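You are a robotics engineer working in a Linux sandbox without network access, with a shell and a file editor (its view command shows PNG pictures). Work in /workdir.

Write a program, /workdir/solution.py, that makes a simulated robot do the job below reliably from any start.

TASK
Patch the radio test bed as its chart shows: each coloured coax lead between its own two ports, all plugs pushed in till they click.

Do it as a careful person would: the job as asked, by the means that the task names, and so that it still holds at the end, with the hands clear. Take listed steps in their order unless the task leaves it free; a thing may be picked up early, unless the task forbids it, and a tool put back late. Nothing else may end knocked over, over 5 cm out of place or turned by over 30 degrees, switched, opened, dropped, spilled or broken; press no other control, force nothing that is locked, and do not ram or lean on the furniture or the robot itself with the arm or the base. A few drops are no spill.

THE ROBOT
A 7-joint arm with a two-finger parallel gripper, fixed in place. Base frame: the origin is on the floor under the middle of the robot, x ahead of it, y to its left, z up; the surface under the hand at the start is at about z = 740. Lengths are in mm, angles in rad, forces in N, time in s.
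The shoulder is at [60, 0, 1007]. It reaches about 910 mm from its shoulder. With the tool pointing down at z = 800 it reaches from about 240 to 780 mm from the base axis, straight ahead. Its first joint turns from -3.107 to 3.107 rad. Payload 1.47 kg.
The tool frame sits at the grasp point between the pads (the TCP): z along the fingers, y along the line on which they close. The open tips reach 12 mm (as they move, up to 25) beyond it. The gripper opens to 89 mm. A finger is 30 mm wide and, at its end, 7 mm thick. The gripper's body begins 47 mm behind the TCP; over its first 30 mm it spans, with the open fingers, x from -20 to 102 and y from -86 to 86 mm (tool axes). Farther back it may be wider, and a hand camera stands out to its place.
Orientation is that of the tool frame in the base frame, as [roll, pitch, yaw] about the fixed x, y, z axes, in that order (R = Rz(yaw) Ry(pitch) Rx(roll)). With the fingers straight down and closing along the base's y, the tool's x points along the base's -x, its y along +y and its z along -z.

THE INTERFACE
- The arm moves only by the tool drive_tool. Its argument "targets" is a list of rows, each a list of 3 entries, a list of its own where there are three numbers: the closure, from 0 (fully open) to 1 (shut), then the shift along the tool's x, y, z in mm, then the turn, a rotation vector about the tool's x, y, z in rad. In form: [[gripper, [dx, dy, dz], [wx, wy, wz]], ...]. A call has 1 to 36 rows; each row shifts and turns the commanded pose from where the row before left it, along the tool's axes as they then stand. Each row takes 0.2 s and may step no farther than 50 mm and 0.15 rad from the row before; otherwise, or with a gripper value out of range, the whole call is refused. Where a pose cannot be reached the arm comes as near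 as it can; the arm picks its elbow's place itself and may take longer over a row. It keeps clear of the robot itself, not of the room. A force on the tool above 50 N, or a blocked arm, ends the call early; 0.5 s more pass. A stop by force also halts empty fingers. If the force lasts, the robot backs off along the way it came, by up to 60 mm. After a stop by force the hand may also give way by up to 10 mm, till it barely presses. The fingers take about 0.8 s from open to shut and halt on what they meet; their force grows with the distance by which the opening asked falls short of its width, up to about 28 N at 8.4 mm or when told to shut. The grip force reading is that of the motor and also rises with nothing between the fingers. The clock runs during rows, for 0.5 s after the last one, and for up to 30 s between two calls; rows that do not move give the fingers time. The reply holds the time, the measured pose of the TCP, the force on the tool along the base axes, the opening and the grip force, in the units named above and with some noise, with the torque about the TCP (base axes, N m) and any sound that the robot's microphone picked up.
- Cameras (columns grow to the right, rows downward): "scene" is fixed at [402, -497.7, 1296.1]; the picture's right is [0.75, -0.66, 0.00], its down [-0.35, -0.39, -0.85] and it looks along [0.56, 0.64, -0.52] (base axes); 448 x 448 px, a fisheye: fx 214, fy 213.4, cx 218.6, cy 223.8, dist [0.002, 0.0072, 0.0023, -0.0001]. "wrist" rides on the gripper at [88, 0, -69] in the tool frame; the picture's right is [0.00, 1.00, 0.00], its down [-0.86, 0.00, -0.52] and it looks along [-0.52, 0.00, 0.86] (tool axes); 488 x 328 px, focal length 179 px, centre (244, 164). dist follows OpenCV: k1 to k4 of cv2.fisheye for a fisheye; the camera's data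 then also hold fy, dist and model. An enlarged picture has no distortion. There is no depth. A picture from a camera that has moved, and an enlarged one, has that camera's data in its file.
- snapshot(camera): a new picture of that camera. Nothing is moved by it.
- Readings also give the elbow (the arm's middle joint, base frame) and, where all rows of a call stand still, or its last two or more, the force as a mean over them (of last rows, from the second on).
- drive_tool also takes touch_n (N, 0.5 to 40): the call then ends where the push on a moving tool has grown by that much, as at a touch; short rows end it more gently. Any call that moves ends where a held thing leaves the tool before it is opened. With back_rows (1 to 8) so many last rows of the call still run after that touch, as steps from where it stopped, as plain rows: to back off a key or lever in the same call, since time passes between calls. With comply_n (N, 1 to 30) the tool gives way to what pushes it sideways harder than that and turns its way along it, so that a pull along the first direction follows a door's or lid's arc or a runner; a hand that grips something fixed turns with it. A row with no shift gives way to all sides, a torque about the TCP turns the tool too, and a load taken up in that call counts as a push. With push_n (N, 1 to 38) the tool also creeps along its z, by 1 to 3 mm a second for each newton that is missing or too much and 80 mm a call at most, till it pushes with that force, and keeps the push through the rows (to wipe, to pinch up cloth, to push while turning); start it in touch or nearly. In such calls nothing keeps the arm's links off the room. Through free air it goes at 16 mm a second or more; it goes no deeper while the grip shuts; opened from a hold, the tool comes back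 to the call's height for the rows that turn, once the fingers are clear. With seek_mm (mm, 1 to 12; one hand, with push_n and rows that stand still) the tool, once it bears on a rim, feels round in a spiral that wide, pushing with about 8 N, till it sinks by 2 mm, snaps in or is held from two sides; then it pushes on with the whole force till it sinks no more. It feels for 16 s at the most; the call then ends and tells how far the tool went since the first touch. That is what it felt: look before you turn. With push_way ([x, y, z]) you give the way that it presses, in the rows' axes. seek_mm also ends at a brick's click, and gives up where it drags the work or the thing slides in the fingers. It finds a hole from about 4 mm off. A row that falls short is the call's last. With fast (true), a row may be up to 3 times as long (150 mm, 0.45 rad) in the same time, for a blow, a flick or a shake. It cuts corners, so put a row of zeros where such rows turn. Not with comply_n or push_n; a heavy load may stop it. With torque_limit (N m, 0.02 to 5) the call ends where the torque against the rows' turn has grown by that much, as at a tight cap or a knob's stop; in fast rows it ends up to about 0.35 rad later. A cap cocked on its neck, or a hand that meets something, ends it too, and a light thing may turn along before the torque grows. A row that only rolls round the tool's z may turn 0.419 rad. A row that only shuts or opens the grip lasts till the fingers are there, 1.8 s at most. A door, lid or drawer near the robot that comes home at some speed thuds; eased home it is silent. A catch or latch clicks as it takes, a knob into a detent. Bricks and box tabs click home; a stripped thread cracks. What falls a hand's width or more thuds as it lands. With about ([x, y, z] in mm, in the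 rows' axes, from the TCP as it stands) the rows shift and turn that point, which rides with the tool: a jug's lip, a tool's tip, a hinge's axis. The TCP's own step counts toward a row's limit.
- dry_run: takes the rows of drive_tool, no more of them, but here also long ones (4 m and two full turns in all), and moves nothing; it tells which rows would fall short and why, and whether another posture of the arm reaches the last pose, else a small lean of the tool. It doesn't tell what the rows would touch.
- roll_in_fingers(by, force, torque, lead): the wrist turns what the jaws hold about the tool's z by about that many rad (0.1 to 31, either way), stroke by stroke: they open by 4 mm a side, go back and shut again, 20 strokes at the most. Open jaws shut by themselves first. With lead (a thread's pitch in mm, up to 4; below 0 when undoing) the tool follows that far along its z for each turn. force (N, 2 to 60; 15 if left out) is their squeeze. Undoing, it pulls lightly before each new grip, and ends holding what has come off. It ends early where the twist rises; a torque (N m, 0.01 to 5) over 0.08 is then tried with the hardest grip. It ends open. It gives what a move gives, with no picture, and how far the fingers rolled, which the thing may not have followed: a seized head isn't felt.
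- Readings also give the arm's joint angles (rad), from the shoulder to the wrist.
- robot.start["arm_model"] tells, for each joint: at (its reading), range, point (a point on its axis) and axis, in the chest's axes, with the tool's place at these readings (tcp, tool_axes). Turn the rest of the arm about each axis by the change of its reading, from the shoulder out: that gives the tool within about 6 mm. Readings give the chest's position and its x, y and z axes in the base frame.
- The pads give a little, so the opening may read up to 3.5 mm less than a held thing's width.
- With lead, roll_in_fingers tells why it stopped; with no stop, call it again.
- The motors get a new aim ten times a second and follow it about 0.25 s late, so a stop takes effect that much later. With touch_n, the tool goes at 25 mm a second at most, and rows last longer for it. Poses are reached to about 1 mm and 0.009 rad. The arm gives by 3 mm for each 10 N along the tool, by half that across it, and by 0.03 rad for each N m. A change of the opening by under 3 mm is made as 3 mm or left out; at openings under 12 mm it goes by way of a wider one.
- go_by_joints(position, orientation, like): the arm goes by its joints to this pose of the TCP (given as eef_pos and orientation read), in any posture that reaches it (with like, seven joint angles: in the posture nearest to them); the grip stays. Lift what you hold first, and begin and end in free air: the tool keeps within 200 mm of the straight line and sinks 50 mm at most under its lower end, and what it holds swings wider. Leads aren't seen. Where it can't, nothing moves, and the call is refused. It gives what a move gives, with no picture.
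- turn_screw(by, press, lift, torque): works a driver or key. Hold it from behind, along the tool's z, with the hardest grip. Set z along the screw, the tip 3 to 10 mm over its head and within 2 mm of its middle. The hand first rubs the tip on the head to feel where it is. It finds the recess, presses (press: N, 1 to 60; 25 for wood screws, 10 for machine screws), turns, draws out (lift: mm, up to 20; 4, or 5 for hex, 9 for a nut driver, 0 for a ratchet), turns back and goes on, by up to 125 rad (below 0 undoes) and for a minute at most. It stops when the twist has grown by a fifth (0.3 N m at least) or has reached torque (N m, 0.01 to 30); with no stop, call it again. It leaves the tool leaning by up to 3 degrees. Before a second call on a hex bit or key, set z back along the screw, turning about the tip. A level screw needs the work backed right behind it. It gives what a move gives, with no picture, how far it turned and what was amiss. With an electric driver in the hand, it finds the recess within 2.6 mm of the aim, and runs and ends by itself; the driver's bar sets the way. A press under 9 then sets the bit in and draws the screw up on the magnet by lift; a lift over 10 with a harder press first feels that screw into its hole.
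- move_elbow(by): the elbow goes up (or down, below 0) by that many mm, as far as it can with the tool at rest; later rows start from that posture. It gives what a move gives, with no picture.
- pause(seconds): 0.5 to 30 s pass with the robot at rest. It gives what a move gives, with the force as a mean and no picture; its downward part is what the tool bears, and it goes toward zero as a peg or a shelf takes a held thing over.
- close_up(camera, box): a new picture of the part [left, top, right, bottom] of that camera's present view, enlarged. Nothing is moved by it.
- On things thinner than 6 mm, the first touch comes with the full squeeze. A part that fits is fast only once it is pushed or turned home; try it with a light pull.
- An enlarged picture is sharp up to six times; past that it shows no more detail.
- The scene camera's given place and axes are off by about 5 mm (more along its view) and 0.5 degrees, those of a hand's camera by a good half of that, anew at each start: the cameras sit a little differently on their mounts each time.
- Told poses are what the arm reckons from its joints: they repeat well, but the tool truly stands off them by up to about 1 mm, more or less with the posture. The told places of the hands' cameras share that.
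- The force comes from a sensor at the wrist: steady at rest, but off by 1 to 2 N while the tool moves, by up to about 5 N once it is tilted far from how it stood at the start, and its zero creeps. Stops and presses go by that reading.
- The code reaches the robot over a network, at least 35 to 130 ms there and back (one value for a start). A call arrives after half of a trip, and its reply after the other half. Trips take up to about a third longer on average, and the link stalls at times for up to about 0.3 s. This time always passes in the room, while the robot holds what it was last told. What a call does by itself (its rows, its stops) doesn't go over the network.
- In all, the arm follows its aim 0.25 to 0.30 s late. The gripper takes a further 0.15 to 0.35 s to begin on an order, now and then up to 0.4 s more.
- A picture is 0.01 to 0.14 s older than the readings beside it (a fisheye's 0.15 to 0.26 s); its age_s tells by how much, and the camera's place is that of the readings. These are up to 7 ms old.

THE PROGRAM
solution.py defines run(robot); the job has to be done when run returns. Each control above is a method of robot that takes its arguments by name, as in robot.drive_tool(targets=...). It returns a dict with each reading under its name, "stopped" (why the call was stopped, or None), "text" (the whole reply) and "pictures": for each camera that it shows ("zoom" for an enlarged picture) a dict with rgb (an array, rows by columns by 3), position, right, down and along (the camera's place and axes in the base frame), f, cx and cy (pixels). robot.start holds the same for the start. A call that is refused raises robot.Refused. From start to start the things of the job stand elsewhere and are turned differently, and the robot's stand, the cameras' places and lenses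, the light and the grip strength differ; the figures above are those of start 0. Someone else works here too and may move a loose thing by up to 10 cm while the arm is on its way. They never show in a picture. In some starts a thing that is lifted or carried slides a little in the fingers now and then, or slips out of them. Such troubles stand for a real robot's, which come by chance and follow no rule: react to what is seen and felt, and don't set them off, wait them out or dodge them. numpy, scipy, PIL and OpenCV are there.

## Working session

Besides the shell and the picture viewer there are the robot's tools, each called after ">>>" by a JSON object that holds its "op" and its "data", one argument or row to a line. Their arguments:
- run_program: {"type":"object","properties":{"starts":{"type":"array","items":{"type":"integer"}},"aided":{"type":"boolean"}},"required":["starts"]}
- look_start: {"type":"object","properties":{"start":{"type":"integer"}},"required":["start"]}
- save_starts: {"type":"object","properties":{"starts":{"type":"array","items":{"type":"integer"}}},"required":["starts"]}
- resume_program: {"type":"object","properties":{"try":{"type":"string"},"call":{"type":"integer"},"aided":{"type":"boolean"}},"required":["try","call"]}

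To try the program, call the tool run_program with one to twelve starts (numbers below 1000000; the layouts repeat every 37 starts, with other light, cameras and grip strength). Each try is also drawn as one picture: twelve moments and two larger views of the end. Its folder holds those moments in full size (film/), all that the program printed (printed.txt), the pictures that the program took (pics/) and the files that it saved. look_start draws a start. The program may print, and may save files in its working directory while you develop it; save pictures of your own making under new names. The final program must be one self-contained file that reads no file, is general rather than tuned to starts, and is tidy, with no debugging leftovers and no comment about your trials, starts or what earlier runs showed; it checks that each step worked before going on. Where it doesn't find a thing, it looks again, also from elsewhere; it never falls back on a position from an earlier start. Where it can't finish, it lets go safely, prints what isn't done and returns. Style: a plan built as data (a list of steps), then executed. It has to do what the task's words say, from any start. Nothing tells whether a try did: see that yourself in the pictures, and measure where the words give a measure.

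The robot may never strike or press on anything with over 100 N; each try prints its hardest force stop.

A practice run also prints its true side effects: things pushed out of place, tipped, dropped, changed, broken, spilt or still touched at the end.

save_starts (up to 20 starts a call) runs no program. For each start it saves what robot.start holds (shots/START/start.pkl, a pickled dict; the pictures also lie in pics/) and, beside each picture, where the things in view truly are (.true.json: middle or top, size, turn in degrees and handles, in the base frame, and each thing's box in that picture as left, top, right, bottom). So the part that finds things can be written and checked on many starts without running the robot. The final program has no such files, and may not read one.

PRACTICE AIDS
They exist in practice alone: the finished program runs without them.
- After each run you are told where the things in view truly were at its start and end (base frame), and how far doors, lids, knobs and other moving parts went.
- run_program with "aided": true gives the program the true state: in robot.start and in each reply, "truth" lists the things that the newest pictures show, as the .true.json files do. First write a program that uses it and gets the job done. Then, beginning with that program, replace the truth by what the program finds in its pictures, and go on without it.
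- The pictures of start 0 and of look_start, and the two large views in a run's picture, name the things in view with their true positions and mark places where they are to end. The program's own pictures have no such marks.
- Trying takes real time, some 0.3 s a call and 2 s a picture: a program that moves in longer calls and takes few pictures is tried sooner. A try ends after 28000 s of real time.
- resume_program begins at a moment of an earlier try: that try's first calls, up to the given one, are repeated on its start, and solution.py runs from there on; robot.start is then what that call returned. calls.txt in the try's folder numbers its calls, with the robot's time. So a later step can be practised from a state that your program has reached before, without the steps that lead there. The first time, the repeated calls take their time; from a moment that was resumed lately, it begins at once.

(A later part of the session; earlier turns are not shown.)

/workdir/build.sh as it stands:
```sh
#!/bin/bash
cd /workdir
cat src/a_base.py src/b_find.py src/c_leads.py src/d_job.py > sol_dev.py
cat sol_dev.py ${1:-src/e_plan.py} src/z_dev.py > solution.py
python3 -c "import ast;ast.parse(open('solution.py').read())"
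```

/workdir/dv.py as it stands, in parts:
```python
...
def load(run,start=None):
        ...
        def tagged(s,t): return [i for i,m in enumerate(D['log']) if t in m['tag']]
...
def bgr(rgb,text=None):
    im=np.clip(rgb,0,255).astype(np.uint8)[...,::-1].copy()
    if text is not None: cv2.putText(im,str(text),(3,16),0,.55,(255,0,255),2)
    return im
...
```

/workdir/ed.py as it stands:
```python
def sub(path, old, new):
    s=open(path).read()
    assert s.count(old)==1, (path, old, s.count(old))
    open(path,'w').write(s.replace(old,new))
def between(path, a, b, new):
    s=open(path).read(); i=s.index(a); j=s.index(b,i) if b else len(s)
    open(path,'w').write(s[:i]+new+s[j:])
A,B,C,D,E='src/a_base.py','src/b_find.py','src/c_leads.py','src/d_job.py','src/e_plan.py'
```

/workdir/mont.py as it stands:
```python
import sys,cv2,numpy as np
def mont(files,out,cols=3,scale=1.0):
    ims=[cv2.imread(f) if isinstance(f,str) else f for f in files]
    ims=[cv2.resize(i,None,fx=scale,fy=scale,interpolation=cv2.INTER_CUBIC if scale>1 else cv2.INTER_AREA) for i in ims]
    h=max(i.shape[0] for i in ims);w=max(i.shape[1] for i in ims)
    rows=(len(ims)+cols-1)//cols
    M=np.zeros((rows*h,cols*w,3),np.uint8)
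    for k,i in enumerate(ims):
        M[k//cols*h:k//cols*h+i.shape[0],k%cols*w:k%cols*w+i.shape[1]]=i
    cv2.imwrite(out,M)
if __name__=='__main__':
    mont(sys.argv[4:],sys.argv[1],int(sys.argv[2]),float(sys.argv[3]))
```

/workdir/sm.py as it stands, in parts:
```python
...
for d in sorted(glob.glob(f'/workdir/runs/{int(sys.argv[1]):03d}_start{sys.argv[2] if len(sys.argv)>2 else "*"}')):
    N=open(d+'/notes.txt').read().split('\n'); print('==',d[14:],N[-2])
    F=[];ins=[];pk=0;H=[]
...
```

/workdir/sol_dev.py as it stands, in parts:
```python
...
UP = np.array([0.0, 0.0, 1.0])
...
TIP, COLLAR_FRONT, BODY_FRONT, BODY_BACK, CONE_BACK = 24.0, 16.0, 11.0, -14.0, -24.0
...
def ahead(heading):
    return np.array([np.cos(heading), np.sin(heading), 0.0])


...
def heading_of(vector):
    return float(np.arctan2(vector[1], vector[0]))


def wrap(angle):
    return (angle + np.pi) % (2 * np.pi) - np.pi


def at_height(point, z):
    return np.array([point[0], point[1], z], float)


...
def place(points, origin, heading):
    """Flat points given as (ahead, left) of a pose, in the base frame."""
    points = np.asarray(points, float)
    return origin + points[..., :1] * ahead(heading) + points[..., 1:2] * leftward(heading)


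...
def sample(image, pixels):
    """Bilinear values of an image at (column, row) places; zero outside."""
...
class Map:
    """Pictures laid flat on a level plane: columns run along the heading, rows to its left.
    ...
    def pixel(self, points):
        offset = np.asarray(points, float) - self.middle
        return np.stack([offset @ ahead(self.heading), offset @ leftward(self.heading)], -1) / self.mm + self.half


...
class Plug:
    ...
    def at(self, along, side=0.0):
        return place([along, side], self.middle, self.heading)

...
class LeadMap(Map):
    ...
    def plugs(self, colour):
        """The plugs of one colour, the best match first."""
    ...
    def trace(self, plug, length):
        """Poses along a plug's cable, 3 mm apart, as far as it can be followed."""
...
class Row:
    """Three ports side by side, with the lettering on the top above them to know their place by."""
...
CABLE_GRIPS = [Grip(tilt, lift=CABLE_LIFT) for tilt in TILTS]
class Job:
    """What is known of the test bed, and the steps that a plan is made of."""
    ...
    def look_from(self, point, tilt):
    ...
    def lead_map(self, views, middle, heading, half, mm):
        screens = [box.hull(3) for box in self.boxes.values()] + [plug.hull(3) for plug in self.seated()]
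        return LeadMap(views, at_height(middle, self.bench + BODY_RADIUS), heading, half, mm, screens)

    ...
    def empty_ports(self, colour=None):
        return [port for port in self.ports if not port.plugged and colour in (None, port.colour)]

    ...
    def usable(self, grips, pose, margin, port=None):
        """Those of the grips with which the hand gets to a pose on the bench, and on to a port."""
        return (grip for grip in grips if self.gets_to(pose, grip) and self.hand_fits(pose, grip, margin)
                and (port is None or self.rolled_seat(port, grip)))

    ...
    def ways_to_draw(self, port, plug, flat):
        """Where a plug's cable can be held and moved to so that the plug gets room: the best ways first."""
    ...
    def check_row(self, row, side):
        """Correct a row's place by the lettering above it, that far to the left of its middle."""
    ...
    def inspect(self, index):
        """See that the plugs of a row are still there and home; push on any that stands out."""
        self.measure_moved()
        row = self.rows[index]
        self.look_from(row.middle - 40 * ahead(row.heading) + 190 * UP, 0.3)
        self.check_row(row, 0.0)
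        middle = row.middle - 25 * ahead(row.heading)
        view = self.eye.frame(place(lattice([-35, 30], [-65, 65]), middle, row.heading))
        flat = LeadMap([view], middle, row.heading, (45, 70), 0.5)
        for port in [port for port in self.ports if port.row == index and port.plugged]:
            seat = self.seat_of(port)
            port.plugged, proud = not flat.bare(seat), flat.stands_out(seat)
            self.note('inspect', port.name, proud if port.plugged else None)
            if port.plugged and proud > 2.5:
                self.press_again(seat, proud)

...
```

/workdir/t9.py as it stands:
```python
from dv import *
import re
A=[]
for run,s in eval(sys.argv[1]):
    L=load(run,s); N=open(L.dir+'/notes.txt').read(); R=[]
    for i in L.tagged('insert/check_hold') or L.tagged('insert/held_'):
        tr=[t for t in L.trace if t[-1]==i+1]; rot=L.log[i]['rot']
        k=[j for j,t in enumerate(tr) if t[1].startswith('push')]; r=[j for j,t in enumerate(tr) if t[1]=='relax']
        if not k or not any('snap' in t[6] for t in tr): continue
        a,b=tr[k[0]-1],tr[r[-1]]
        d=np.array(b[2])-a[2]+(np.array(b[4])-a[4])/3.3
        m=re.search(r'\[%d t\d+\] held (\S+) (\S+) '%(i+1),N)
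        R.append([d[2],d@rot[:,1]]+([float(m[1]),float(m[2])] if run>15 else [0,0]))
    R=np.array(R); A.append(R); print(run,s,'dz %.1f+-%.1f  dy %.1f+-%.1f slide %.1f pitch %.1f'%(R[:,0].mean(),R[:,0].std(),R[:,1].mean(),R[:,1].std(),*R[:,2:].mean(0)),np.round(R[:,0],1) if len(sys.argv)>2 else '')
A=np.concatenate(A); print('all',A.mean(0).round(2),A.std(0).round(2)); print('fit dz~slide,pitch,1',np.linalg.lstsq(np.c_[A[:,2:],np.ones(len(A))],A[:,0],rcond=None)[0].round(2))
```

>>> {"op": "run_program", "data": {
  "starts": [20,14,17,23,18,1,2,3,4]
}}

```text
start 20: the program ran to its end; ended at 824 s after 615 calls; force stops 0; side effects: none; picture: runs/019_start20/film.png
truly, at the start (base frame, mm): red coax lead middle [294.0, 295.0, 744.0]; red coax plug middle [299.0, 471.0, 746.0], turned -27.0 degrees; red coax plug middle [415.0, 181.0, 746.0], turned -96.0 degrees; yellow coax lead middle [240.0, 308.0, 745.0]; yellow coax plug middle [155.0, 463.0, 746.0], turned 1.0 degrees; yellow coax plug middle [407.0, 251.0, 746.0], turned -81.0 degrees; blue coax lead middle [284.0, 374.0, 743.0]; blue coax plug middle [214.0, 535.0, 746.0], turned -4.0 degrees; blue coax plug middle [445.0, 304.0, 746.0], turned -86.0 degrees; green coax lead middle [694.0, 99.0, 743.0]; green coax plug middle [621.0, 260.0, 746.0], turned -4.0 degrees; orange coax lead middle [550.0, 48.0, 743.0]; orange coax plug middle [493.0, 216.0, 746.0], turned -10.0 degrees; purple coax lead middle [614.0, 84.0, 743.0]; purple coax plug middle [541.0, 245.0, 746.0], turned -4.0 degrees
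truly, at the end (base frame, mm): red coax lead middle [362.0, 433.0, 767.0]; red coax plug middle [316.0, 579.0, 780.0], turned -38.0 degrees; red coax plug middle [512.0, 410.0, 780.0], turned -44.0 degrees; yellow coax lead middle [354.0, 421.0, 759.0]; yellow coax plug middle [351.0, 551.0, 779.0], turned -39.0 degrees; yellow coax plug middle [480.0, 440.0, 780.0], turned -42.0 degrees; blue coax lead middle [404.0, 383.0, 767.0]; blue coax plug middle [386.0, 523.0, 780.0], turned -39.0 degrees; blue coax plug middle [544.0, 378.0, 780.0], turned -43.0 degrees; green coax lead middle [653.0, 186.0, 766.0]; green coax plug middle [599.0, 326.0, 780.0], turned -42.0 degrees; green coax plug middle [804.0, 162.0, 779.0], turned -40.0 degrees; orange coax lead middle [689.0, 154.0, 771.0]; orange coax plug middle [631.0, 294.0, 779.0], turned -40.0 degrees; orange coax plug middle [840.0, 135.0, 780.0], turned -37.0 degrees; purple coax lead middle [654.0, 150.0, 760.0]
All leads are plugged in as the chart shows.

start 14: the program ran to its end; ended at 718 s after 536 calls; force stops 0; side effects: none; picture: runs/019_start14/film.png
truly, at the start (base frame, mm): red coax lead middle [117.0, 502.0, 743.0]; red coax plug middle [281.0, 435.0, 746.0], turned -84.0 degrees; yellow coax lead middle [110.0, 463.0, 745.0]; yellow coax plug middle [103.0, 641.0, 746.0], turned -25.0 degrees; yellow coax plug middle [231.0, 333.0, 746.0], turned -108.0 degrees; blue coax lead middle [84.0, 474.0, 743.0]; blue coax plug middle [246.0, 400.0, 746.0], turned -87.0 degrees; green coax lead middle [438.0, 190.0, 743.0]; green coax plug middle [364.0, 352.0, 746.0], turned -4.0 degrees; green coax plug middle [599.0, 117.0, 746.0], turned -86.0 degrees;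 orange coax lead middle [522.0, 105.0, 744.0]; orange coax plug middle [451.0, 265.0, 746.0], turned -4.0 degrees; orange coax plug middle [685.0, 29.0, 746.0], turned -86.0 degrees; purple coax lead middle [439.0, 139.0, 744.0]; purple coax plug middle [414.0, 309.0, 747.0], turned -25.0 degrees; purple coax plug middle [580.0, 34.0, 746.0], turned -98.0 degrees
truly, at the end (base frame, mm): red coax lead middle [148.0, 508.0, 762.0]; red coax plug middle [112.0, 661.0, 780.0], turned -31.0 degrees; red coax plug middle [292.0, 475.0, 780.0], turned -48.0 degrees; yellow coax lead middle [140.0, 501.0, 761.0]; yellow coax plug middle [149.0, 637.0, 779.0], turned -34.0 degrees; yellow coax plug middle [262.0, 508.0, 780.0], turned -46.0 degrees; blue coax lead middle [192.0, 462.0, 767.0]; blue coax plug middle [188.0, 612.0, 780.0], turned -32.0 degrees; blue coax plug middle [323.0, 442.0, 780.0], turned -47.0 degrees; green coax lead middle [406.0, 241.0, 766.0]; green coax plug middle [374.0, 387.0, 780.0], turned -46.0 degrees; green coax plug middle [547.0, 216.0, 780.0], turned -49.0 degrees; orange coax lead middle [434.0, 211.0, 763.0]; orange coax plug middle [405.0, 353.0, 779.0], turned -45.0 degrees; orange coax plug middle [577.0, 182.0, 780.0], turned -49.0 degrees; purple coax lead middle [429.0, 200.0, 761.0]
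All leads are plugged in as the chart shows.

start 17: the program ran to its end; ended at 625 s after 441 calls; force stops 0; side effects: none; picture: runs/019_start17/film.png
truly, at the start (base frame, mm): red coax lead middle [283.0, 499.0, 743.0]; red coax plug middle [219.0, 665.0, 746.0], turned -7.0 degrees; red coax plug middle [440.0, 417.0, 746.0], turned -89.0 degrees; yellow coax lead middle [189.0, 359.0, 743.0]; yellow coax plug middle [109.0, 518.0, 746.0], turned -2.0 degrees; yellow coax plug middle [353.0, 293.0, 746.0], turned -84.0 degrees; blue coax lead middle [246.0, 421.0, 743.0]; blue coax plug middle [169.0, 581.0, 746.0], turned -3.0 degrees; blue coax plug middle [409.0, 351.0, 746.0], turned -85.0 degrees; green coax lead middle [550.0, 179.0, 743.0]; green coax plug middle [481.0, 345.0, 746.0], turned -8.0 degrees; orange coax lead middle [495.0, 61.0, 743.0]; orange coax plug middle [416.0, 220.0, 746.0], turned -2.0 degrees; orange coax plug middle [660.0, -6.0, 746.0], turned -84.0 degrees; purple coax lead middle [592.0, 91.0, 743.0]; purple coax plug middle [493.0, 239.0, 746.0], turned 5.0 degrees
truly, at the end (base frame, mm): red coax lead middle [339.0, 473.0, 759.0]; red coax plug middle [312.0, 632.0, 779.0], turned -28.0 degrees; red coax plug middle [472.0, 438.0, 779.0], turned -43.0 degrees; yellow coax lead middle [330.0, 468.0, 761.0]; yellow coax plug middle [351.0, 610.0, 780.0], turned -29.0 degrees; yellow coax plug middle [439.0, 468.0, 780.0], turned -41.0 degrees; blue coax lead middle [387.0, 433.0, 764.0]; blue coax plug middle [390.0, 589.0, 780.0], turned -29.0 degrees; blue coax plug middle [507.0, 409.0, 780.0], turned -41.0 degrees; green coax lead middle [609.0, 213.0, 762.0]; green coax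 plug middle [564.0, 359.0, 779.0], turned -40.0 degrees; green coax plug middle [759.0, 188.0, 780.0], turned -57.0 degrees; orange coax lead middle [630.0, 183.0, 768.0]; orange coax plug middle [597.0, 329.0, 780.0], turned -41.0 degrees; orange coax plug middle [783.0, 150.0, 780.0], turned -56.0 degrees; purple coax lead middle [612.0, 191.0, 761.0]
All leads are plugged in as the chart shows.

start 23: the program ran to its end; ended at 750 s after 525 calls; force stops 0; side effects: none; picture: runs/019_start23/film.png
truly, at the start (base frame, mm): red coax lead middle [296.0, 473.0, 743.0]; red coax plug middle [223.0, 634.0, 746.0], turned -4.0 degrees; red coax plug middle [458.0, 400.0, 746.0], turned -86.0 degrees; yellow coax lead middle [238.0, 353.0, 743.0]; yellow coax plug middle [142.0, 502.0, 746.0], turned 4.0 degrees; yellow coax plug middle [409.0, 303.0, 746.0], turned -78.0 degrees; blue coax lead middle [261.0, 438.0, 743.0]; blue coax plug middle [187.0, 599.0, 746.0], turned -4.0 degrees; blue coax plug middle [422.0, 364.0, 746.0], turned -86.0 degrees; green coax lead middle [674.0, 137.0, 743.0]; green coax plug middle [581.0, 288.0, 746.0], turned 3.0 degrees; green coax plug middle [843.0, 85.0, 746.0], turned -79.0 degrees; orange coax lead middle [531.0, 44.0, 743.0]; orange coax plug middle [439.0, 196.0, 746.0], turned 3.0 degrees; orange coax plug middle [700.0, -10.0, 746.0], turned -79.0 degrees; purple coax lead middle [579.0, 119.0, 743.0]
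truly, at the end (base frame, mm): red coax lead middle [315.0, 479.0, 764.0]; red coax plug middle [281.0, 627.0, 779.0], turned -42.0 degrees; red coax plug middle [461.0, 447.0, 780.0], turned -46.0 degrees; yellow coax lead middle [303.0, 468.0, 763.0]; yellow coax plug middle [313.0, 596.0, 780.0], turned -44.0 degrees; yellow coax plug middle [430.0, 479.0, 780.0], turned -45.0 degrees; blue coax lead middle [355.0, 426.0, 762.0]; blue coax plug middle [346.0, 565.0, 780.0], turned -44.0 degrees; blue coax plug middle [493.0, 415.0, 779.0], turned -45.0 degrees; green coax lead middle [576.0, 218.0, 762.0]; green coax plug middle [546.0, 360.0, 779.0], turned -43.0 degrees; green coax plug middle [724.0, 192.0, 779.0], turned -48.0 degrees; orange coax lead middle [608.0, 185.0, 769.0]; orange coax plug middle [577.0, 329.0, 780.0], turned -45.0 degrees; orange coax plug middle [756.0, 159.0, 780.0], turned -47.0 degrees; purple coax lead middle [581.0, 190.0, 761.0]
All leads are plugged in as the chart shows.

start 18: the program ran to its end; ended at 722 s after 520 calls; force stops 0; side effects: none; picture: runs/019_start18/film.png
truly, at the start (base frame, mm): red coax lead middle [190.0, 570.0, 743.0]; red coax plug middle [126.0, 735.0, 746.0], turned -7.0 degrees; red coax plug middle [347.0, 487.0, 746.0], turned -89.0 degrees; yellow coax lead middle [91.0, 549.0, 743.0]; yellow coax plug middle [12.0, 707.0, 746.0], turned -2.0 degrees; yellow coax plug middle [255.0, 481.0, 746.0], turned -83.0 degrees; blue coax lead middle [126.0, 463.0, 744.0]; blue coax plug middle [65.0, 630.0, 747.0], turned -7.0 degrees; blue coax plug middle [282.0, 379.0, 746.0], turned -89.0 degrees; green coax lead middle [406.0, 247.0, 743.0]; green coax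 plug middle [367.0, 419.0, 746.0], turned -16.0 degrees; orange coax lead middle [493.0, 133.0, 748.0]; orange coax plug middle [469.0, 302.0, 746.0], turned -21.0 degrees; purple coax lead middle [321.0, 158.0, 743.0]; purple coax plug middle [237.0, 314.0, 746.0], turned 0.0 degrees
truly, at the end (base frame, mm): red coax lead middle [230.0, 506.0, 763.0]; red coax plug middle [185.0, 643.0, 779.0], turned -39.0 degrees; red coax plug middle [382.0, 497.0, 780.0], turned -44.0 degrees; yellow coax lead middle [222.0, 496.0, 763.0]; yellow coax plug middle [219.0, 615.0, 780.0], turned -41.0 degrees; yellow coax plug middle [349.0, 527.0, 780.0], turned -42.0 degrees; blue coax lead middle [275.0, 456.0, 761.0]; blue coax plug middle [253.0, 586.0, 780.0], turned -40.0 degrees; blue coax plug middle [415.0, 466.0, 780.0], turned -43.0 degrees; green coax lead middle [501.0, 272.0, 765.0]; green coax plug middle [471.0, 415.0, 780.0], turned -42.0 degrees; green coax plug middle [655.0, 238.0, 780.0], turned -60.0 degrees; orange coax lead middle [525.0, 246.0, 763.0]; orange coax plug middle [504.0, 385.0, 779.0], turned -42.0 degrees; orange coax plug middle [678.0, 199.0, 780.0], turned -60.0 degrees; purple coax lead middle [509.0, 248.0, 764.0]
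All leads are plugged in as the chart shows.

start 1: the program ran to its end; ended at 804 s after 570 calls; force stops 0; side effects: none; picture: runs/019_start1/film.png
truly, at the start (base frame, mm): red coax lead middle [225.0, 544.0, 743.0]; red coax plug middle [152.0, 705.0, 746.0], turned -4.0 degrees; red coax plug middle [387.0, 470.0, 746.0], turned -86.0 degrees; yellow coax lead middle [176.0, 409.0, 743.0]; yellow coax plug middle [89.0, 556.0, 746.0], turned 1.0 degrees; yellow coax plug middle [345.0, 345.0, 746.0], turned -80.0 degrees; blue coax lead middle [148.0, 515.0, 743.0]; blue coax plug middle [88.0, 683.0, 746.0], turned -9.0 degrees; blue coax plug middle [300.0, 428.0, 746.0], turned -91.0 degrees; green coax lead middle [671.0, 203.0, 743.0]; green coax plug middle [543.0, 326.0, 746.0], turned 18.0 degrees; green coax plug middle [848.0, 195.0, 746.0], turned -64.0 degrees; orange coax lead middle [452.0, 139.0, 743.0]; orange coax plug middle [384.0, 303.0, 746.0], turned -7.0 degrees; orange coax plug middle [610.0, 59.0, 746.0], turned -88.0 degrees; purple coax lead middle [361.0, 182.0, 744.0]
truly, at the end (base frame, mm): red coax lead middle [267.0, 534.0, 759.0]; red coax plug middle [236.0, 679.0, 780.0], turned -25.0 degrees; red coax plug middle [408.0, 527.0, 780.0], turned -50.0 degrees; yellow coax lead middle [255.0, 543.0, 762.0]; yellow coax plug middle [277.0, 659.0, 780.0], turned -24.0 degrees; yellow coax plug middle [379.0, 561.0, 780.0], turned -49.0 degrees; blue coax lead middle [315.0, 495.0, 762.0]; blue coax plug middle [318.0, 641.0, 779.0], turned -26.0 degrees; blue coax plug middle [437.0, 492.0, 779.0], turned -49.0 degrees; green coax lead middle [521.0, 289.0, 763.0]; green coax plug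 middle [486.0, 433.0, 779.0], turned -46.0 degrees; green coax plug middle [670.0, 253.0, 779.0], turned -47.0 degrees; orange coax lead middle [552.0, 257.0, 771.0]; orange coax plug middle [515.0, 400.0, 780.0], turned -49.0 degrees; orange coax plug middle [703.0, 222.0, 780.0], turned -46.0 degrees; purple coax lead middle [520.0, 256.0, 760.0]
All leads are plugged in as the chart shows.

start 2: the program ran to its end; ended at 664 s after 474 calls; force stops 0; side effects: none; picture: runs/019_start2/film.png
truly, at the start (base frame, mm): red coax lead middle [397.0, 285.0, 743.0]; red coax plug middle [443.0, 122.0, 746.0], turned -128.0 degrees; yellow coax lead middle [247.0, 269.0, 743.0]; yellow coax plug middle [289.0, 97.0, 746.0], turned -138.0 degrees; blue coax lead middle [406.0, 317.0, 745.0]; blue coax plug middle [472.0, 147.0, 746.0], turned -135.0 degrees; green coax lead middle [301.0, -104.0, 745.0]; green coax plug middle [347.0, 62.0, 746.0], turned -46.0 degrees; green coax plug middle [394.0, -247.0, 747.0], turned -114.0 degrees; orange coax lead middle [380.0, -279.0, 743.0]; orange coax plug middle [437.0, -111.0, 746.0], turned -47.0 degrees; orange coax plug middle [447.0, -443.0, 746.0], turned -129.0 degrees; purple coax lead middle [320.0, -184.0, 743.0]; purple coax plug middle [387.0, -20.0, 746.0], turned -48.0 degrees; purple coax plug middle [384.0, -343.0, 747.0], turned -125.0 degrees; channel emulator middle [600.0, 55.0, 774.0], turned -85.0 degrees
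truly, at the end (base frame, mm): red coax lead middle [420.0, 260.0, 765.0]; red coax plug middle [496.0, 395.0, 780.0], turned -86.0 degrees; red coax plug middle [496.0, 129.0, 779.0], turned -88.0 degrees; yellow coax lead middle [400.0, 258.0, 763.0]; yellow coax plug middle [499.0, 350.0, 780.0], turned -86.0 degrees; yellow coax plug middle [492.0, 173.0, 780.0], turned -85.0 degrees; blue coax lead middle [413.0, 191.0, 764.0]; blue coax plug middle [502.0, 305.0, 780.0], turned -86.0 degrees; blue coax plug middle [500.0, 83.0, 780.0], turned -86.0 degrees; green coax lead middle [429.0, -118.0, 763.0]; green coax plug middle [508.0, 8.0, 780.0], turned -84.0 degrees; green coax plug middle [517.0, -237.0, 780.0], turned -90.0 degrees; orange coax lead middle [432.0, -164.0, 763.0]; orange coax plug middle [512.0, -37.0, 780.0], turned -84.0 degrees; orange coax plug middle [517.0, -283.0, 780.0], turned -88.0 degrees; purple coax lead middle [415.0, -141.0, 761.0]
All leads are plugged in as the chart shows.

start 3: the program ran to its end; ended at 675 s after 489 calls; force stops 0; side effects: none; picture: runs/019_start3/film.png
truly, at the start (base frame, mm): red coax lead middle [251.0, 538.0, 743.0]; red coax plug middle [167.0, 694.0, 746.0], turned 0.0 degrees; red coax plug middle [417.0, 475.0, 746.0], turned -82.0 degrees; yellow coax lead middle [239.0, 389.0, 743.0]; yellow coax plug middle [122.0, 522.0, 746.0], turned 13.0 degrees; yellow coax plug middle [415.0, 366.0, 746.0], turned -69.0 degrees; blue coax lead middle [184.0, 467.0, 743.0]; blue coax plug middle [116.0, 633.0, 746.0], turned -7.0 degrees; blue coax plug middle [340.0, 388.0, 746.0], turned -89.0 degrees; green coax lead middle [526.0, 239.0, 745.0]; green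 coax plug middle [471.0, 405.0, 746.0], turned -11.0 degrees; green coax plug middle [680.0, 154.0, 746.0], turned -92.0 degrees; orange coax lead middle [453.0, 116.0, 743.0]; orange coax plug middle [396.0, 284.0, 746.0], turned -9.0 degrees; orange coax plug middle [607.0, 27.0, 746.0], turned -91.0 degrees; purple coax lead middle [593.0, 159.0, 743.0]
truly, at the end (base frame, mm): red coax lead middle [286.0, 516.0, 763.0]; red coax plug middle [241.0, 652.0, 779.0], turned -44.0 degrees; red coax plug middle [441.0, 498.0, 779.0], turned -48.0 degrees; yellow coax lead middle [277.0, 504.0, 763.0]; yellow coax plug middle [273.0, 621.0, 780.0], turned -46.0 degrees; yellow coax plug middle [411.0, 530.0, 780.0], turned -45.0 degrees; blue coax lead middle [331.0, 458.0, 760.0]; blue coax plug middle [303.0, 588.0, 780.0], turned -46.0 degrees; blue coax plug middle [474.0, 466.0, 780.0], turned -46.0 degrees; green coax lead middle [553.0, 264.0, 766.0]; green coax plug middle [526.0, 412.0, 780.0], turned -45.0 degrees; green coax plug middle [702.0, 222.0, 779.0], turned -55.0 degrees; orange coax lead middle [583.0, 230.0, 770.0]; orange coax plug middle [557.0, 380.0, 780.0], turned -46.0 degrees; orange coax plug middle [729.0, 185.0, 780.0], turned -53.0 degrees; purple coax lead middle [557.0, 235.0, 760.0]
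All leads are plugged in as the chart shows.

start 4: the program ran to its end; ended at 695 s after 493 calls; force stops 0; side effects: none; picture: runs/019_start4/film.png
truly, at the start (base frame, mm): red coax lead middle [245.0, 395.0, 743.0]; red coax plug middle [153.0, 547.0, 746.0], turned 3.0 degrees; red coax plug middle [414.0, 341.0, 746.0], turned -79.0 degrees; yellow coax lead middle [161.0, 287.0, 739.0]; yellow coax plug middle [99.0, 453.0, 746.0], turned -8.0 degrees; yellow coax plug middle [316.0, 201.0, 746.0], turned -90.0 degrees; blue coax lead middle [161.0, 446.0, 744.0]; blue coax plug middle [113.0, 617.0, 746.0], turned -13.0 degrees; blue coax plug middle [308.0, 349.0, 747.0], turned -95.0 degrees; green coax lead middle [593.0, 133.0, 743.0]; green coax plug middle [506.0, 287.0, 746.0], turned 1.0 degrees; green coax plug middle [761.0, 74.0, 746.0], turned -81.0 degrees; orange coax lead middle [413.0, 93.0, 743.0]; orange coax plug middle [369.0, 265.0, 746.0], turned -14.0 degrees; orange coax plug middle [559.0, -7.0, 746.0], turned -96.0 degrees; purple coax lead middle [508.0, 119.0, 743.0]
truly, at the end (base frame, mm): red coax lead middle [258.0, 478.0, 762.0]; red coax plug middle [237.0, 634.0, 780.0], turned -30.0 degrees; red coax plug middle [390.0, 447.0, 780.0], turned -43.0 degrees; yellow coax lead middle [249.0, 474.0, 762.0]; yellow coax plug middle [276.0, 613.0, 780.0], turned -31.0 degrees; yellow coax plug middle [356.0, 476.0, 780.0], turned -42.0 degrees; blue coax lead middle [306.0, 438.0, 762.0]; blue coax plug middle [315.0, 590.0, 780.0], turned -31.0 degrees; blue coax plug middle [423.0, 416.0, 780.0], turned -42.0 degrees; green coax lead middle [522.0, 229.0, 761.0]; green coax plug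 middle [479.0, 365.0, 779.0], turned -40.0 degrees; green coax plug middle [678.0, 211.0, 780.0], turned -54.0 degrees; orange coax lead middle [549.0, 196.0, 768.0]; orange coax plug middle [513.0, 335.0, 780.0], turned -41.0 degrees; orange coax plug middle [704.0, 175.0, 780.0], turned -54.0 degrees; purple coax lead middle [530.0, 203.0, 760.0]
All leads are plugged in as the chart shows.
```

```bash
cd /workdir && python3 sm.py 19; python3 t9.py "((19,20),(19,17),(19,23))" v
```

```text
== 019_start1 [213 t804] real time 912.824
   [61 t94] receiver B green [851, 193] 0.4 [] 0 hard
   [61 t94] draw 24 20 120 [736, 164] [623, 100] [734, 145] G(0.4,0.0, lift=0.6)
   [86 t218] transmitter A red [153, 707] 1.5 [G(0.1,0.0)] 7 
   [113 t358] IN 3 blue [344, 361] -0.0 [G(0.0,0.0)] 8 crowdedhard
   [113 t358] draw 24 20 111 [244, 395] [206, 459] [297, 395] G(0.0,0.0, lift=0.6)
   [120 t390] IN 3 blue [289, 373] -0.1 [G(0.0,0.0)] 8 crowded
   [138 t493] SETBACK the yellow plug is no longer where it was seen
   [184 t748] lettering 0.6 [-0.3, -0.1]
   [184 t748] SETBACK the transmitter is not where it was measured
   [187 t754] transmitter [286, 676, 781] 1.1 0.9
   [189 t757] lettering 0.7 [-0.2, -0.1]
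   [189 t757] SETBACK the transmitter is not where it was measured
   [192 t762] transmitter [286, 676, 781] 1.1 0.9
   [194 t766] lettering 0.7 [-0.2, -0.2]
   [194 t766] SETBACK the transmitter is not where it was measured
   [201 t778] lettering 0.8 [0.0, -0.2]
   [203 t780] lettering 0.6 [-0.3, -0.8]
   [203 t780] SETBACK the receiver is not where it was measured
   [208 t790] lettering 0.6 [-0.1, 0.0]
   [208 t790] SETBACK the receiver is not where it was measured
   [213 t798] lettering 0.6 [0.2, -0.1]
   [213 t798] SETBACK the receiver is not where it was measured
   F 14 13 14 12 12 22 13 11 11 11 13 15
   inspect -2.0 -3.5 -1.5 -1.0 -2.0 -2.0
== 019_start14 [191 t718] real time 929.625
   [59 t168] receiver A purple [581, 34] -0.1 [G(0.0,0.0)] 8 crowded
   [59 t176] touch 4.0 [0.2, 0.1, -0.8]
   [95 t354] receiver B green [600, 116] 0.0 [G(0.1,0.0)] 7 
   [104 t398] OUT 1 green [370, 349] 1.0 [] 0 crowdedhard
   [104 t398] SETBACK the green plug cannot be taken where it lies
   [111 t407] OUT 1 green [369, 349] 1.0 [] 0 crowdedhard
   [111 t407] SETBACK the green plug cannot be taken where it lies
   [118 t416] OUT 1 green [370, 349] 1.0 [] 0 crowdedhard
   [118 t416] SETBACK the green plug cannot be taken where it lies
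   [143 t517] OUT 1 green [370, 349] 1.0 [] 0 crowdedhard
   [143 t517] draw 11 13 75 [340, 280] [463, 170] [428, 237] G(0.0,0.0, lift=0.6)
   [171 t685] lettering 0.6 [-0.7, 0.7]
   [171 t685] SETBACK the transmitter is not where it was measured
   [176 t693] lettering 0.6 [-0.2, 0.3]
   [176 t693] SETBACK the transmitter is not where it was measured
   [179 t698] transmitter [158, 651, 780] 1.0 0.9
   [181 t701] lettering 0.6 [-0.2, 0.1]
   [181 t701] SETBACK the transmitter is not where it was measured
   [190 t716] lettering 0.7 [-0.1, 0.1]
   F 13 14 13 23 13 12 12 12 22 20 14 20
   inspect -1.0 -3.0 -2.0 -2.0 -2.0 -2.0 -2.5 -2.5 -2.0
== 019_start17 [149 t625] real time 756.572
   [140 t594] lettering 0.8 [-0.2, 0.5]
   [146 t619] lettering 0.8 [-0.1, -0.1]
   [148 t622] lettering 0.7 [0.2, -0.9]
   F 11 13 19 13 12 16 14 18 14 15 18 12
== 019_start18 [182 t722] real time 857.919
   [46 t73] transmitter A red [127, 737] 1.4 [] 0 hard
   [46 t73] draw 24 20 48 [122, 680] [126, 580] [130, 628] G(0.4,0.0, lift=0.6)
   [46 t82] touch 1.2 [0.8, 0.5, 0.6]
   [125 t464] transmitter B yellow [12, 708] 1.5 [G(0.1,0.0)] 7 
   [134 t512] IN 1 yellow [250, 436] 0.6 [G(0.0,0.0)] 8 crowdedhard
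   [134 t512] draw 24 20 48 [212, 407] [145, 374] [183, 402] G(0.0,0.0, lift=0.6)
   [162 t688] lettering 0.7 [-0.1, 0.1]
   [162 t688] SETBACK the transmitter is not where it was measured
   [165 t693] transmitter [230, 628, 780] 0.8 0.9
   [167 t696] lettering 0.6 [0.0, -0.1]
   [167 t696] SETBACK the transmitter is not where it was measured
   [170 t701] transmitter [230, 627, 780] 0.8 0.9
   [172 t704] lettering 0.6 [-0.1, 0.0]
   [172 t704] SETBACK the transmitter is not where it was measured
   [175 t710] transmitter [230, 627, 780] 0.8 0.9
   [181 t718] lettering 0.8 [-0.3, -0.5]
   F 10 22 14 17 23 10 13 21 11 15 19 15
   inspect 0.00 -2.0 -1.5 -1.5 -1.5 -1.0 -2.5 -2.0 -1.5
== 019_start2 [161 t664] real time 817.457
   [57 t142] held -2.7 -2.7 0.9
   [70 t174] transmitter A red [479, 448] 0.7 [G(0.3,0.0)] 3 
   [97 t317] receiver B green [385, -260] -0.8 [G(0.0,0.0)] 8 crowded
   [106 t364] receiver A purple [386, -344] -0.6 [G(0.0,0.0)] 8 crowded
   [106 t373] touch 4.1 [0.1, -0.2, -0.7]
   [154 t654] lettering 0.8 [-0.6, 1.1]
   [158 t659] lettering 0.8 [0.3, 0.2]
   [160 t661] lettering 0.8 [0.0, -0.3]
   F 14 24 13 13 17 13 13 20 11 15 18 12
== 019_start20 [246 t824] real time 931.578
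   [40 t73] receiver B green [856, 23] 0.0 [G(0.4,0.0)] 1 hard
   [40 t73] draw 24 20 111 [748, 38] [697, 93] [799, 48] G(0.0,0.0, lift=0.6)
   [47 t102] receiver B green [803, 63] -0.0 [G(0.1,0.0)] 5 
   [56 t148] OUT 1 green [612, 305] 1.3 [G(0.1,7.0)] 2 hard
   [56 t148] draw 24 20 39 [604, 267] [594, 218] [604, 256] G(0.0,0.0, lift=0.6)
   [72 t224] receiver A purple [777, 10] 0.0 [G(0.1,0.0)] 6 
   [99 t362] receiver C orange [706, -37] -0.6 [G(0.1,0.0)] 5 
   [169 t593] SETBACK the red plug is no longer where it was seen
   [198 t617] transmitter A red [299, 474] 1.2 [] 0 hard
   [198 t617] draw 24 20 75 [280, 402] [410, 401] [348, 442] G(0.0,0.0, lift=0.6)
   [205 t646] transmitter A red [441, 468] 0.4 [G(0.1,0.0)] 6 
   [226 t788] lettering 0.5 [-6.4, -0.1]
   [226 t788] SETBACK the transmitter is not where it was measured
   [229 t793] transmitter [362, 565, 781] 0.8 0.9
   [231 t796] lettering 0.5 [-0.3, 0.0]
   [231 t796] SETBACK the transmitter is not where it was measured
   [234 t802] transmitter [362, 565, 781] 0.8 0.9
   [236 t806] lettering 0.5 [-0.1, 0.2]
   [236 t806] SETBACK the transmitter is not where it was measured
   [239 t811] transmitter [362, 565, 781] 0.8 0.9
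   [243 t817] lettering 0.8 [0.2, -0.1]
   F 13 24 11 15 13 14 10 14 17 13 15 23
   inspect -1.5 -2.5 -1.5 -1.0 0.00 -2.0 -2.5 -2.5 -1.0
== 019_start23 [194 t750] real time 847.076
   [52 t83] receiver B green [845, 85] 0.1 [] 0 hard
   [52 t83] draw 24 20 39 [796, 78] [696, 73] [735, 79] G(0.1,0.0, lift=0.6)
   [128 t437] OUT 3 purple [502, 289] 0.9 [G(0.0,0.0)] 8 crowdedhard
   [128 t437] draw 24 20 39 [481, 256] [468, 229] [471, 268] G(0.0,0.0, lift=0.6)
   [174 t712] lettering 0.5 [-0.4, 0.8]
   [174 t712] SETBACK the transmitter is not where it was measured
   [179 t722] lettering 0.5 [-0.2, -0.2]
   [179 t722] SETBACK the transmitter is not where it was measured
   [184 t731] lettering 0.5 [-6.1, -0.3]
   [184 t731] SETBACK the transmitter is not where it was measured
   [187 t737] transmitter [325, 609, 780] 0.8 0.9
   [191 t743] lettering 0.8 [0.0, -0.2]
   [193 t746] lettering 0.8 [0.3, -0.7]
   F 12 13 12 20 12 19 12 15 14 12 13 18
   inspect 0.00 -2.5 -2.0 0.00 -1.5 -2.5 -2.0 -1.0 -0.5
== 019_start3 [171 t675] real time 782.452
   [40 t73] transmitter A red [167, 696] 1.5 [G(0.3,0.0)] 5 
   [42 t91] held -1.0 4.5 0.8
   [142 t620] lettering 0.7 [0.3, 0.4]
   [142 t620] SETBACK the transmitter is not where it was measured
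   [145 t626] transmitter [285, 634, 780] 0.7 0.9
   [147 t629] lettering 0.5 [0.4, -0.3]
   [147 t629] SETBACK the transmitter is not where it was measured
   [150 t635] transmitter [285, 634, 780] 0.7 0.9
   [152 t638] lettering 0.5 [0.0, -0.2]
   [152 t638] SETBACK the transmitter is not where it was measured
   [155 t644] transmitter [285, 634, 780] 0.7 0.9
   [159 t650] lettering 0.8 [0.3, -0.4]
   [161 t652] lettering 0.7 [0.3, -0.8]
   [161 t652] SETBACK the receiver is not where it was measured
   [164 t658] receiver [717, 232, 780] 0.6 0.9
   [166 t661] lettering 0.7 [0.5, 0.0]
   [166 t661] SETBACK the receiver is not where it was measured
   [169 t666] receiver [717, 231, 780] 0.6 0.9
   [171 t670] lettering 0.7 [0.4, -0.1]
   [171 t670] SETBACK the receiver is not where it was measured
   F 10 18 12 15 14 14 10 22 17 13 12 16
   inspect 1.00 -1.5 -0.5 -1.0 -1.0 -0.5
== 019_start4 [171 t695] real time 845.922
   [85 t299] IN 3 blue [310, 349] 0.0 [G(0.0,0.0)] 8 crowded
   [85 t307] touch 4.2 [0.2, 0.5, -0.6]
   [142 t640] lettering 0.5 [-5.8, 0.1]
   [142 t640] SETBACK the transmitter is not where it was measured
   [147 t649] lettering 0.5 [-5.8, -0.2]
   [147 t649] SETBACK the transmitter is not where it was measured
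   [152 t658] lettering 0.5 [-6.0, -0.2]
   [152 t658] SETBACK the transmitter is not where it was measured
   [159 t670] lettering 0.8 [0.6, -0.2]
   [161 t672] lettering 0.6 [0.3, -1.0]
   [161 t672] SETBACK the receiver is not where it was measured
   [164 t678] receiver [692, 221, 780] 0.6 0.9
   [166 t681] lettering 0.6 [0.4, 0.3]
   [166 t681] SETBACK the receiver is not where it was measured
   [171 t690] lettering 0.6 [0.3, 0.3]
   [171 t690] SETBACK the receiver is not where it was measured
   F 10 15 11 19 14 17 21 14 14 14 16 12
   inspect 0.50 -1.0 -1.0 0.50 -1.0 -1.0
19 20 dz 0.0+-0.5  dy 0.0+-0.5 slide 0.1 pitch 1.6 [ 0.5  0.6 -0.2 -0.1  0.2 -0.5 -0.5  0.4 -0.2  0.4  0.4 -0.8]
19 17 dz -0.5+-0.6  dy 0.1+-0.5 slide -0.4 pitch 0.6 [-0.4 -0.3 -2.2 -0.7 -0.9 -0.1 -0.1 -0.6 -0.2 -0.8 -0.3 -0. ]
19 23 dz -0.3+-0.6  dy 0.1+-0.7 slide -0.4 pitch 0.7 [-0.1 -1.1  0.4 -1.3  0.4 -0.3 -0.3  0.3 -0.1 -0.1 -1.  -0.1]
all [-0.26  0.06 -0.24  0.99] [0.58 0.57 0.59 0.9 ]
fit dz~slide,pitch,1 [ 0.25  0.19 -0.38]
```

```bash
cd /workdir && cat dv.py | head -40; python3 - <<'E'
import sys; sys.argv=['x']
from dv import *
L=load(19,4)
print([(i,L.log[i]['tag']) for i in list(range(5,9))+list(range(138,146))])
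E
```

```text
import pickle,glob,os,sys,cv2,numpy as np
from mont import mont
def rd(run,start=None):
    return sorted(glob.glob(f'/workdir/runs/{int(run):03d}_start{"*" if start is None else start}'))[0]
def load(run,start=None):
    import sol_dev as S
    d=rd(run,start); D=pickle.load(open(d+'/log.pkl','rb'))
    fs=sorted([f for f in glob.glob(d+'/pics/*.png') if not os.path.basename(f).startswith('000_')],key=lambda f:int(os.path.basename(f).split('_')[0]))
    class L:
        log=D['log']; trace=D['trace']; job=D['job']; dir=d; extra=D.get('extra')
        def __len__(s): return len(D['log'])
        def __getitem__(s,i):
            m=D['log'][i]; v=S.View((cv2.imread(fs[i])[...,::-1]*m['gain']).astype(np.float32),m['position'],m['axes'],m['f'],m['centre']); v.m=m; return v
        def tagged(s,t): return [i for i,m in enumerate(D['log']) if t in m['tag']]
    assert len(fs)==len(D['log']),(len(fs),len(D['log']))
    return L()
def bgr(rgb,text=None):
    im=np.clip(rgb,0,255).astype(np.uint8)[...,::-1].copy()
    if text is not None: cv2.putText(im,str(text),(3,16),0,.55,(255,0,255),2)
    return im
if __name__=='__main__':
    L=load(sys.argv[1],sys.argv[2]); idx=eval(sys.argv[5]) if len(sys.argv)>5 else range(len(L))
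    mont([bgr(L[i].rgb,i) for i in idx],'v/a.png',int(sys.argv[3]),float(sys.argv[4]))
[(5, 'execute/measure_ports/measure_row/frame'), (6, 'execute/measure_ports/measure_row/frame'), (7, 'execute/measure_ports/measure_row/frame'), (8, 'run/execute/measure_ports/wide_view'), (138, 'connect/take_plug/close_look/frame'), (139, 'connect/insert/check_row/frame'), (140, 'connect/insert/check_hold/frame'), (141, 'execute/inspect/check_row/frame'), (142, 'inspect/measure_moved/measure_ports/wide_view'), (143, 'measure_moved/measure_ports/measure_row/frame'), (144, 'measure_moved/measure_ports/measure_row/frame'), (145, 'measure_moved/measure_ports/measure_row/frame')]
```

```bash
cd /workdir && python3 dv.py 19 4 3 1.0 "[7,141,146,160,139]"
```

```text
(no output)
```

View /workdir/v/a.png

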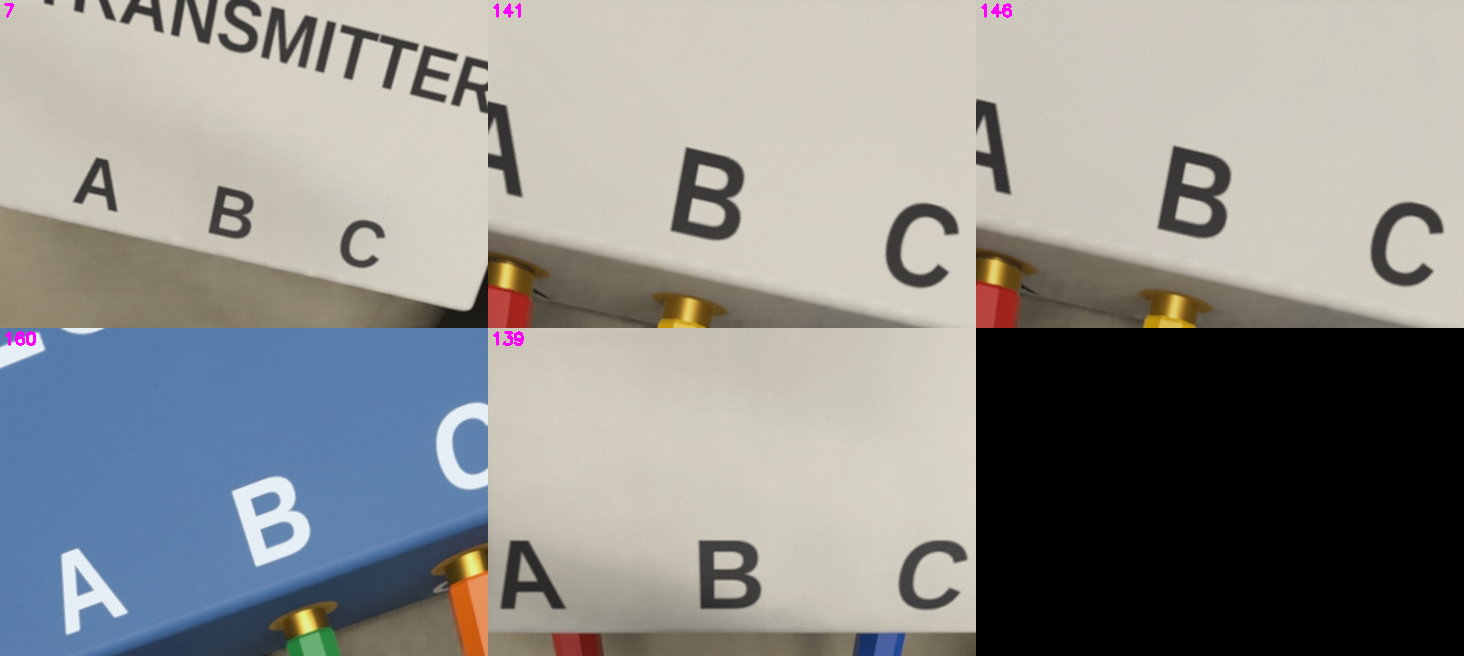

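```bash
cd /workdir && cat > t21.py <<'E'
from dv import *
import sol_dev as S
L=load(19,4)
import re
N=[l for l in open(L.dir+'/notes.txt') if '] transmitter [' in l][0]
m=np.array(eval(N[N.index('[',2):N.rindex(']')+1])); h=float(N.split()[-2])
patch=S.place([28,0],S.at_height(m,m[2]+28),h)
ims=[bgr(S.Map([L[i]],patch,h,(28,44),0.25).rgb,i) for i in (7,141,139)]
mont(ims,'v/a.png',3,1.0)
print([ (i,L.log[i]['position'].round(),L.log[i]['f']) for i in (7,141,139)],patch)
E
python3 t21.py
```

```text
[(7, array([289., 638., 965.]), 451.2), (141, array([265., 593., 970.]), 700.2), (139, array([310., 672., 920.]), 511.6)] [299.57879511 652.12183922 808.        ]
```

View /workdir/v/a.png

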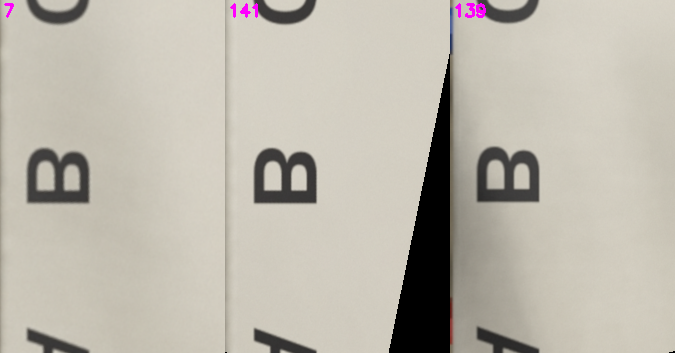

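```bash
cd /workdir && cat sv.py; ls *.py; python3 - <<'E'
from ed import *
sub(D,'''        self.look_from(row.middle - 40 * ahead(row.heading) + 190 * UP, 0.3)
        self.check_row(row, 0.0)
        middle = row.middle - 25 * ahead(row.heading)
''','''        self.look_from(row.middle + 10 * ahead(row.heading) + 190 * UP, 0.3)
        self.check_row(row, 0.0)
        middle = row.middle - 25 * ahead(row.heading)
        self.look_from(middle - 15 * ahead(row.heading) + 190 * UP, 0.3)
''')
E
./build.sh
```

```text
# show survey maps: python3 sv.py RUN START "[picture counts]" cols scale
from dv import *
from sol_dev import *
def smap(L,n,cls=Map,*a):
    T=[i for i in L.tagged('survey/tiles') if i<n]; p=L.log[T[-1]]['pos']
    V=[L[i] for i in T[-8:] if np.allclose(L.log[i]['pos'],p) and i>T[-1]-8]
    return cls(V,at_height(V[0].position,746.5),heading_of(V[0].position-[60,0,0]),(230,400),1.0,*a)
if __name__=='__main__':
    L=load(sys.argv[1],sys.argv[2])
    mont([bgr(np.rot90(smap(L,n).rgb)[:,::-1],n) for n in eval(sys.argv[3])],'v/a.png',int(sys.argv[4]),float(sys.argv[5]))
ba0.py
dv.py
ed.py
exp.py
exp2.py
lib0.py
lp.py
mont.py
mv.py
pp.py
sm.py
sol_dev.py
solution.py
sv.py
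t1.py
t2.py
t20.py
t21.py
t3.py
t4.py
t5.py
t6.py
t7.py
t8.py
t9.py
```

```bash
cd /workdir && cat > off.py <<'E'
# rebuild a Job offline at picture count n
from dv import *
from sol_dev import *
import sol_dev as S, re
def job_at(run,s,n):
    L=load(run,s); st=pickle.load(open(f'shots/{s%37}/start.pkl','rb'))
    class Rb: start=st
    J=Job(Rb); ns=dict(vars(S),array=np.array,np=np)
    txt=L.job
    J.boxes=eval(re.search(r"'boxes': (\{.*?\)\}), 'rows'",txt,re.S)[1],ns)
    J.rows=eval(re.search(r"'rows': (\{.*?\)\}), 'ports'",txt,re.S)[1].replace('Row(','Row(lettering=None,'),ns)
    J.ports=eval(re.search(r"'ports': (\[.*?\)\]), 'moved'",txt,re.S)[1],ns)
    J.bench=eval(re.search(r"'bench': (.*?), 'boxes'",txt,re.S)[1],ns)
    for p in J.ports: p.plugged=False
    cur=None
    for l in open(L.dir+'/notes.txt'):
        m=re.match(r'\[(\d+) t\d+\] (.*)',l)
        if not m or int(m[1])>=n: continue
        for p in J.ports:
            if m[2].startswith(p.name+' '): cur=p
        if m[2].startswith('push') and 'snap' in m[2]: cur.plugged=True
    T=[i for i in L.tagged('survey/tiles') if i<n]; p=L.log[T[-1]]['pos']
    V=[L[i] for i in T[-8:] if np.allclose(L.log[i]['pos'],p) and i>T[-1]-8]
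    return J,V,L
E
cat > t22.py <<'E'
from off import *
import time
for n in (104,143):
    J,V,L=job_at(19,14,n)
    J.note=lambda *a:print(*a)
    f=J.lead_map(V,np.array([370,349,0.]),0.0,(380,380),1.0)
    plug=f.plugs('green')[0]; port=J.empty_ports('green')[0]
    t=time.time(); print(n,plug,len(list(itertools.islice(J.ways_to_draw(port,plug,f),2))),time.time()-t)
    room=f.room('green'); cable=f.trace(plug,270)
    for index in range(4,len(cable)-6,3):
        before, after, length = cable[index - 4], cable[index + 6], 3 * (index + 1) - CONE_BACK
        hold = replace(cable[index], heading=heading_of(before.middle - after.middle))
        print(length,round(abs(wrap(before.heading - after.heading)),2),sample(room, f.pixel([hold.at(along) for along in (-18, -6, 6)])).round(),len(list(J.usable(CABLE_GRIPS,hold,5.0))))
    cv2.imwrite(f'v/r{n}.png',np.hstack([bgr(f.rgb),bgr(np.dstack([np.clip(room*6,0,255)]*3))])[150:650])
E
python3 t22.py
```

```text
104 Plug(colour='green', middle=array([369.97404458, 348.97889445, 746.8       ]), heading=1.08, roll=0.0) 0 0.03034663200378418
39.0 0.15 [13. 10. 10.] 4
48.0 0.15 [15. 12. 10.] 4
57.0 0.15 [17. 14. 11.] 4
66.0 0.3 [18. 15. 13.] 4
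75.0 0.3 [19. 17. 15.] 4
84.0 0.3 [14. 18. 17.] 4
93.0 0.25 [ 9. 15. 18.] 4
102.0 0.15 [ 4. 10. 17.] 4
draw 11 13.0 75.0 [340.20178253 280.61265686 746.8       ] [463.52885877 170.99772967 746.8       ] [428.67337855 237.40627956 746.8       ] Grip(tilt=0.0, back=0.0, lift=0.6)
draw 11 13.0 75.0 [340.20178253 280.61265686 746.8       ] [463.52885877 170.99772967 746.8       ] [428.67337855 237.40627956 746.8       ] Grip(tilt=0.15, back=0.0, lift=0.6)
143 Plug(colour='green', middle=array([370.04436235, 349.10945859, 746.8       ]), heading=1.08, roll=0.0) 2 0.04288077354431152
39.0 0.15 [13. 11. 10.] 4
48.0 0.15 [15. 12. 11.] 4
57.0 0.2 [16. 14. 12.] 4
66.0 0.25 [18. 16. 14.] 4
75.0 0.3 [19. 17. 16.] 4
84.0 0.3 [15. 18. 17.] 4
93.0 0.25 [ 9. 15. 18.] 4
102.0 0.15 [ 4. 10. 17.] 4
```

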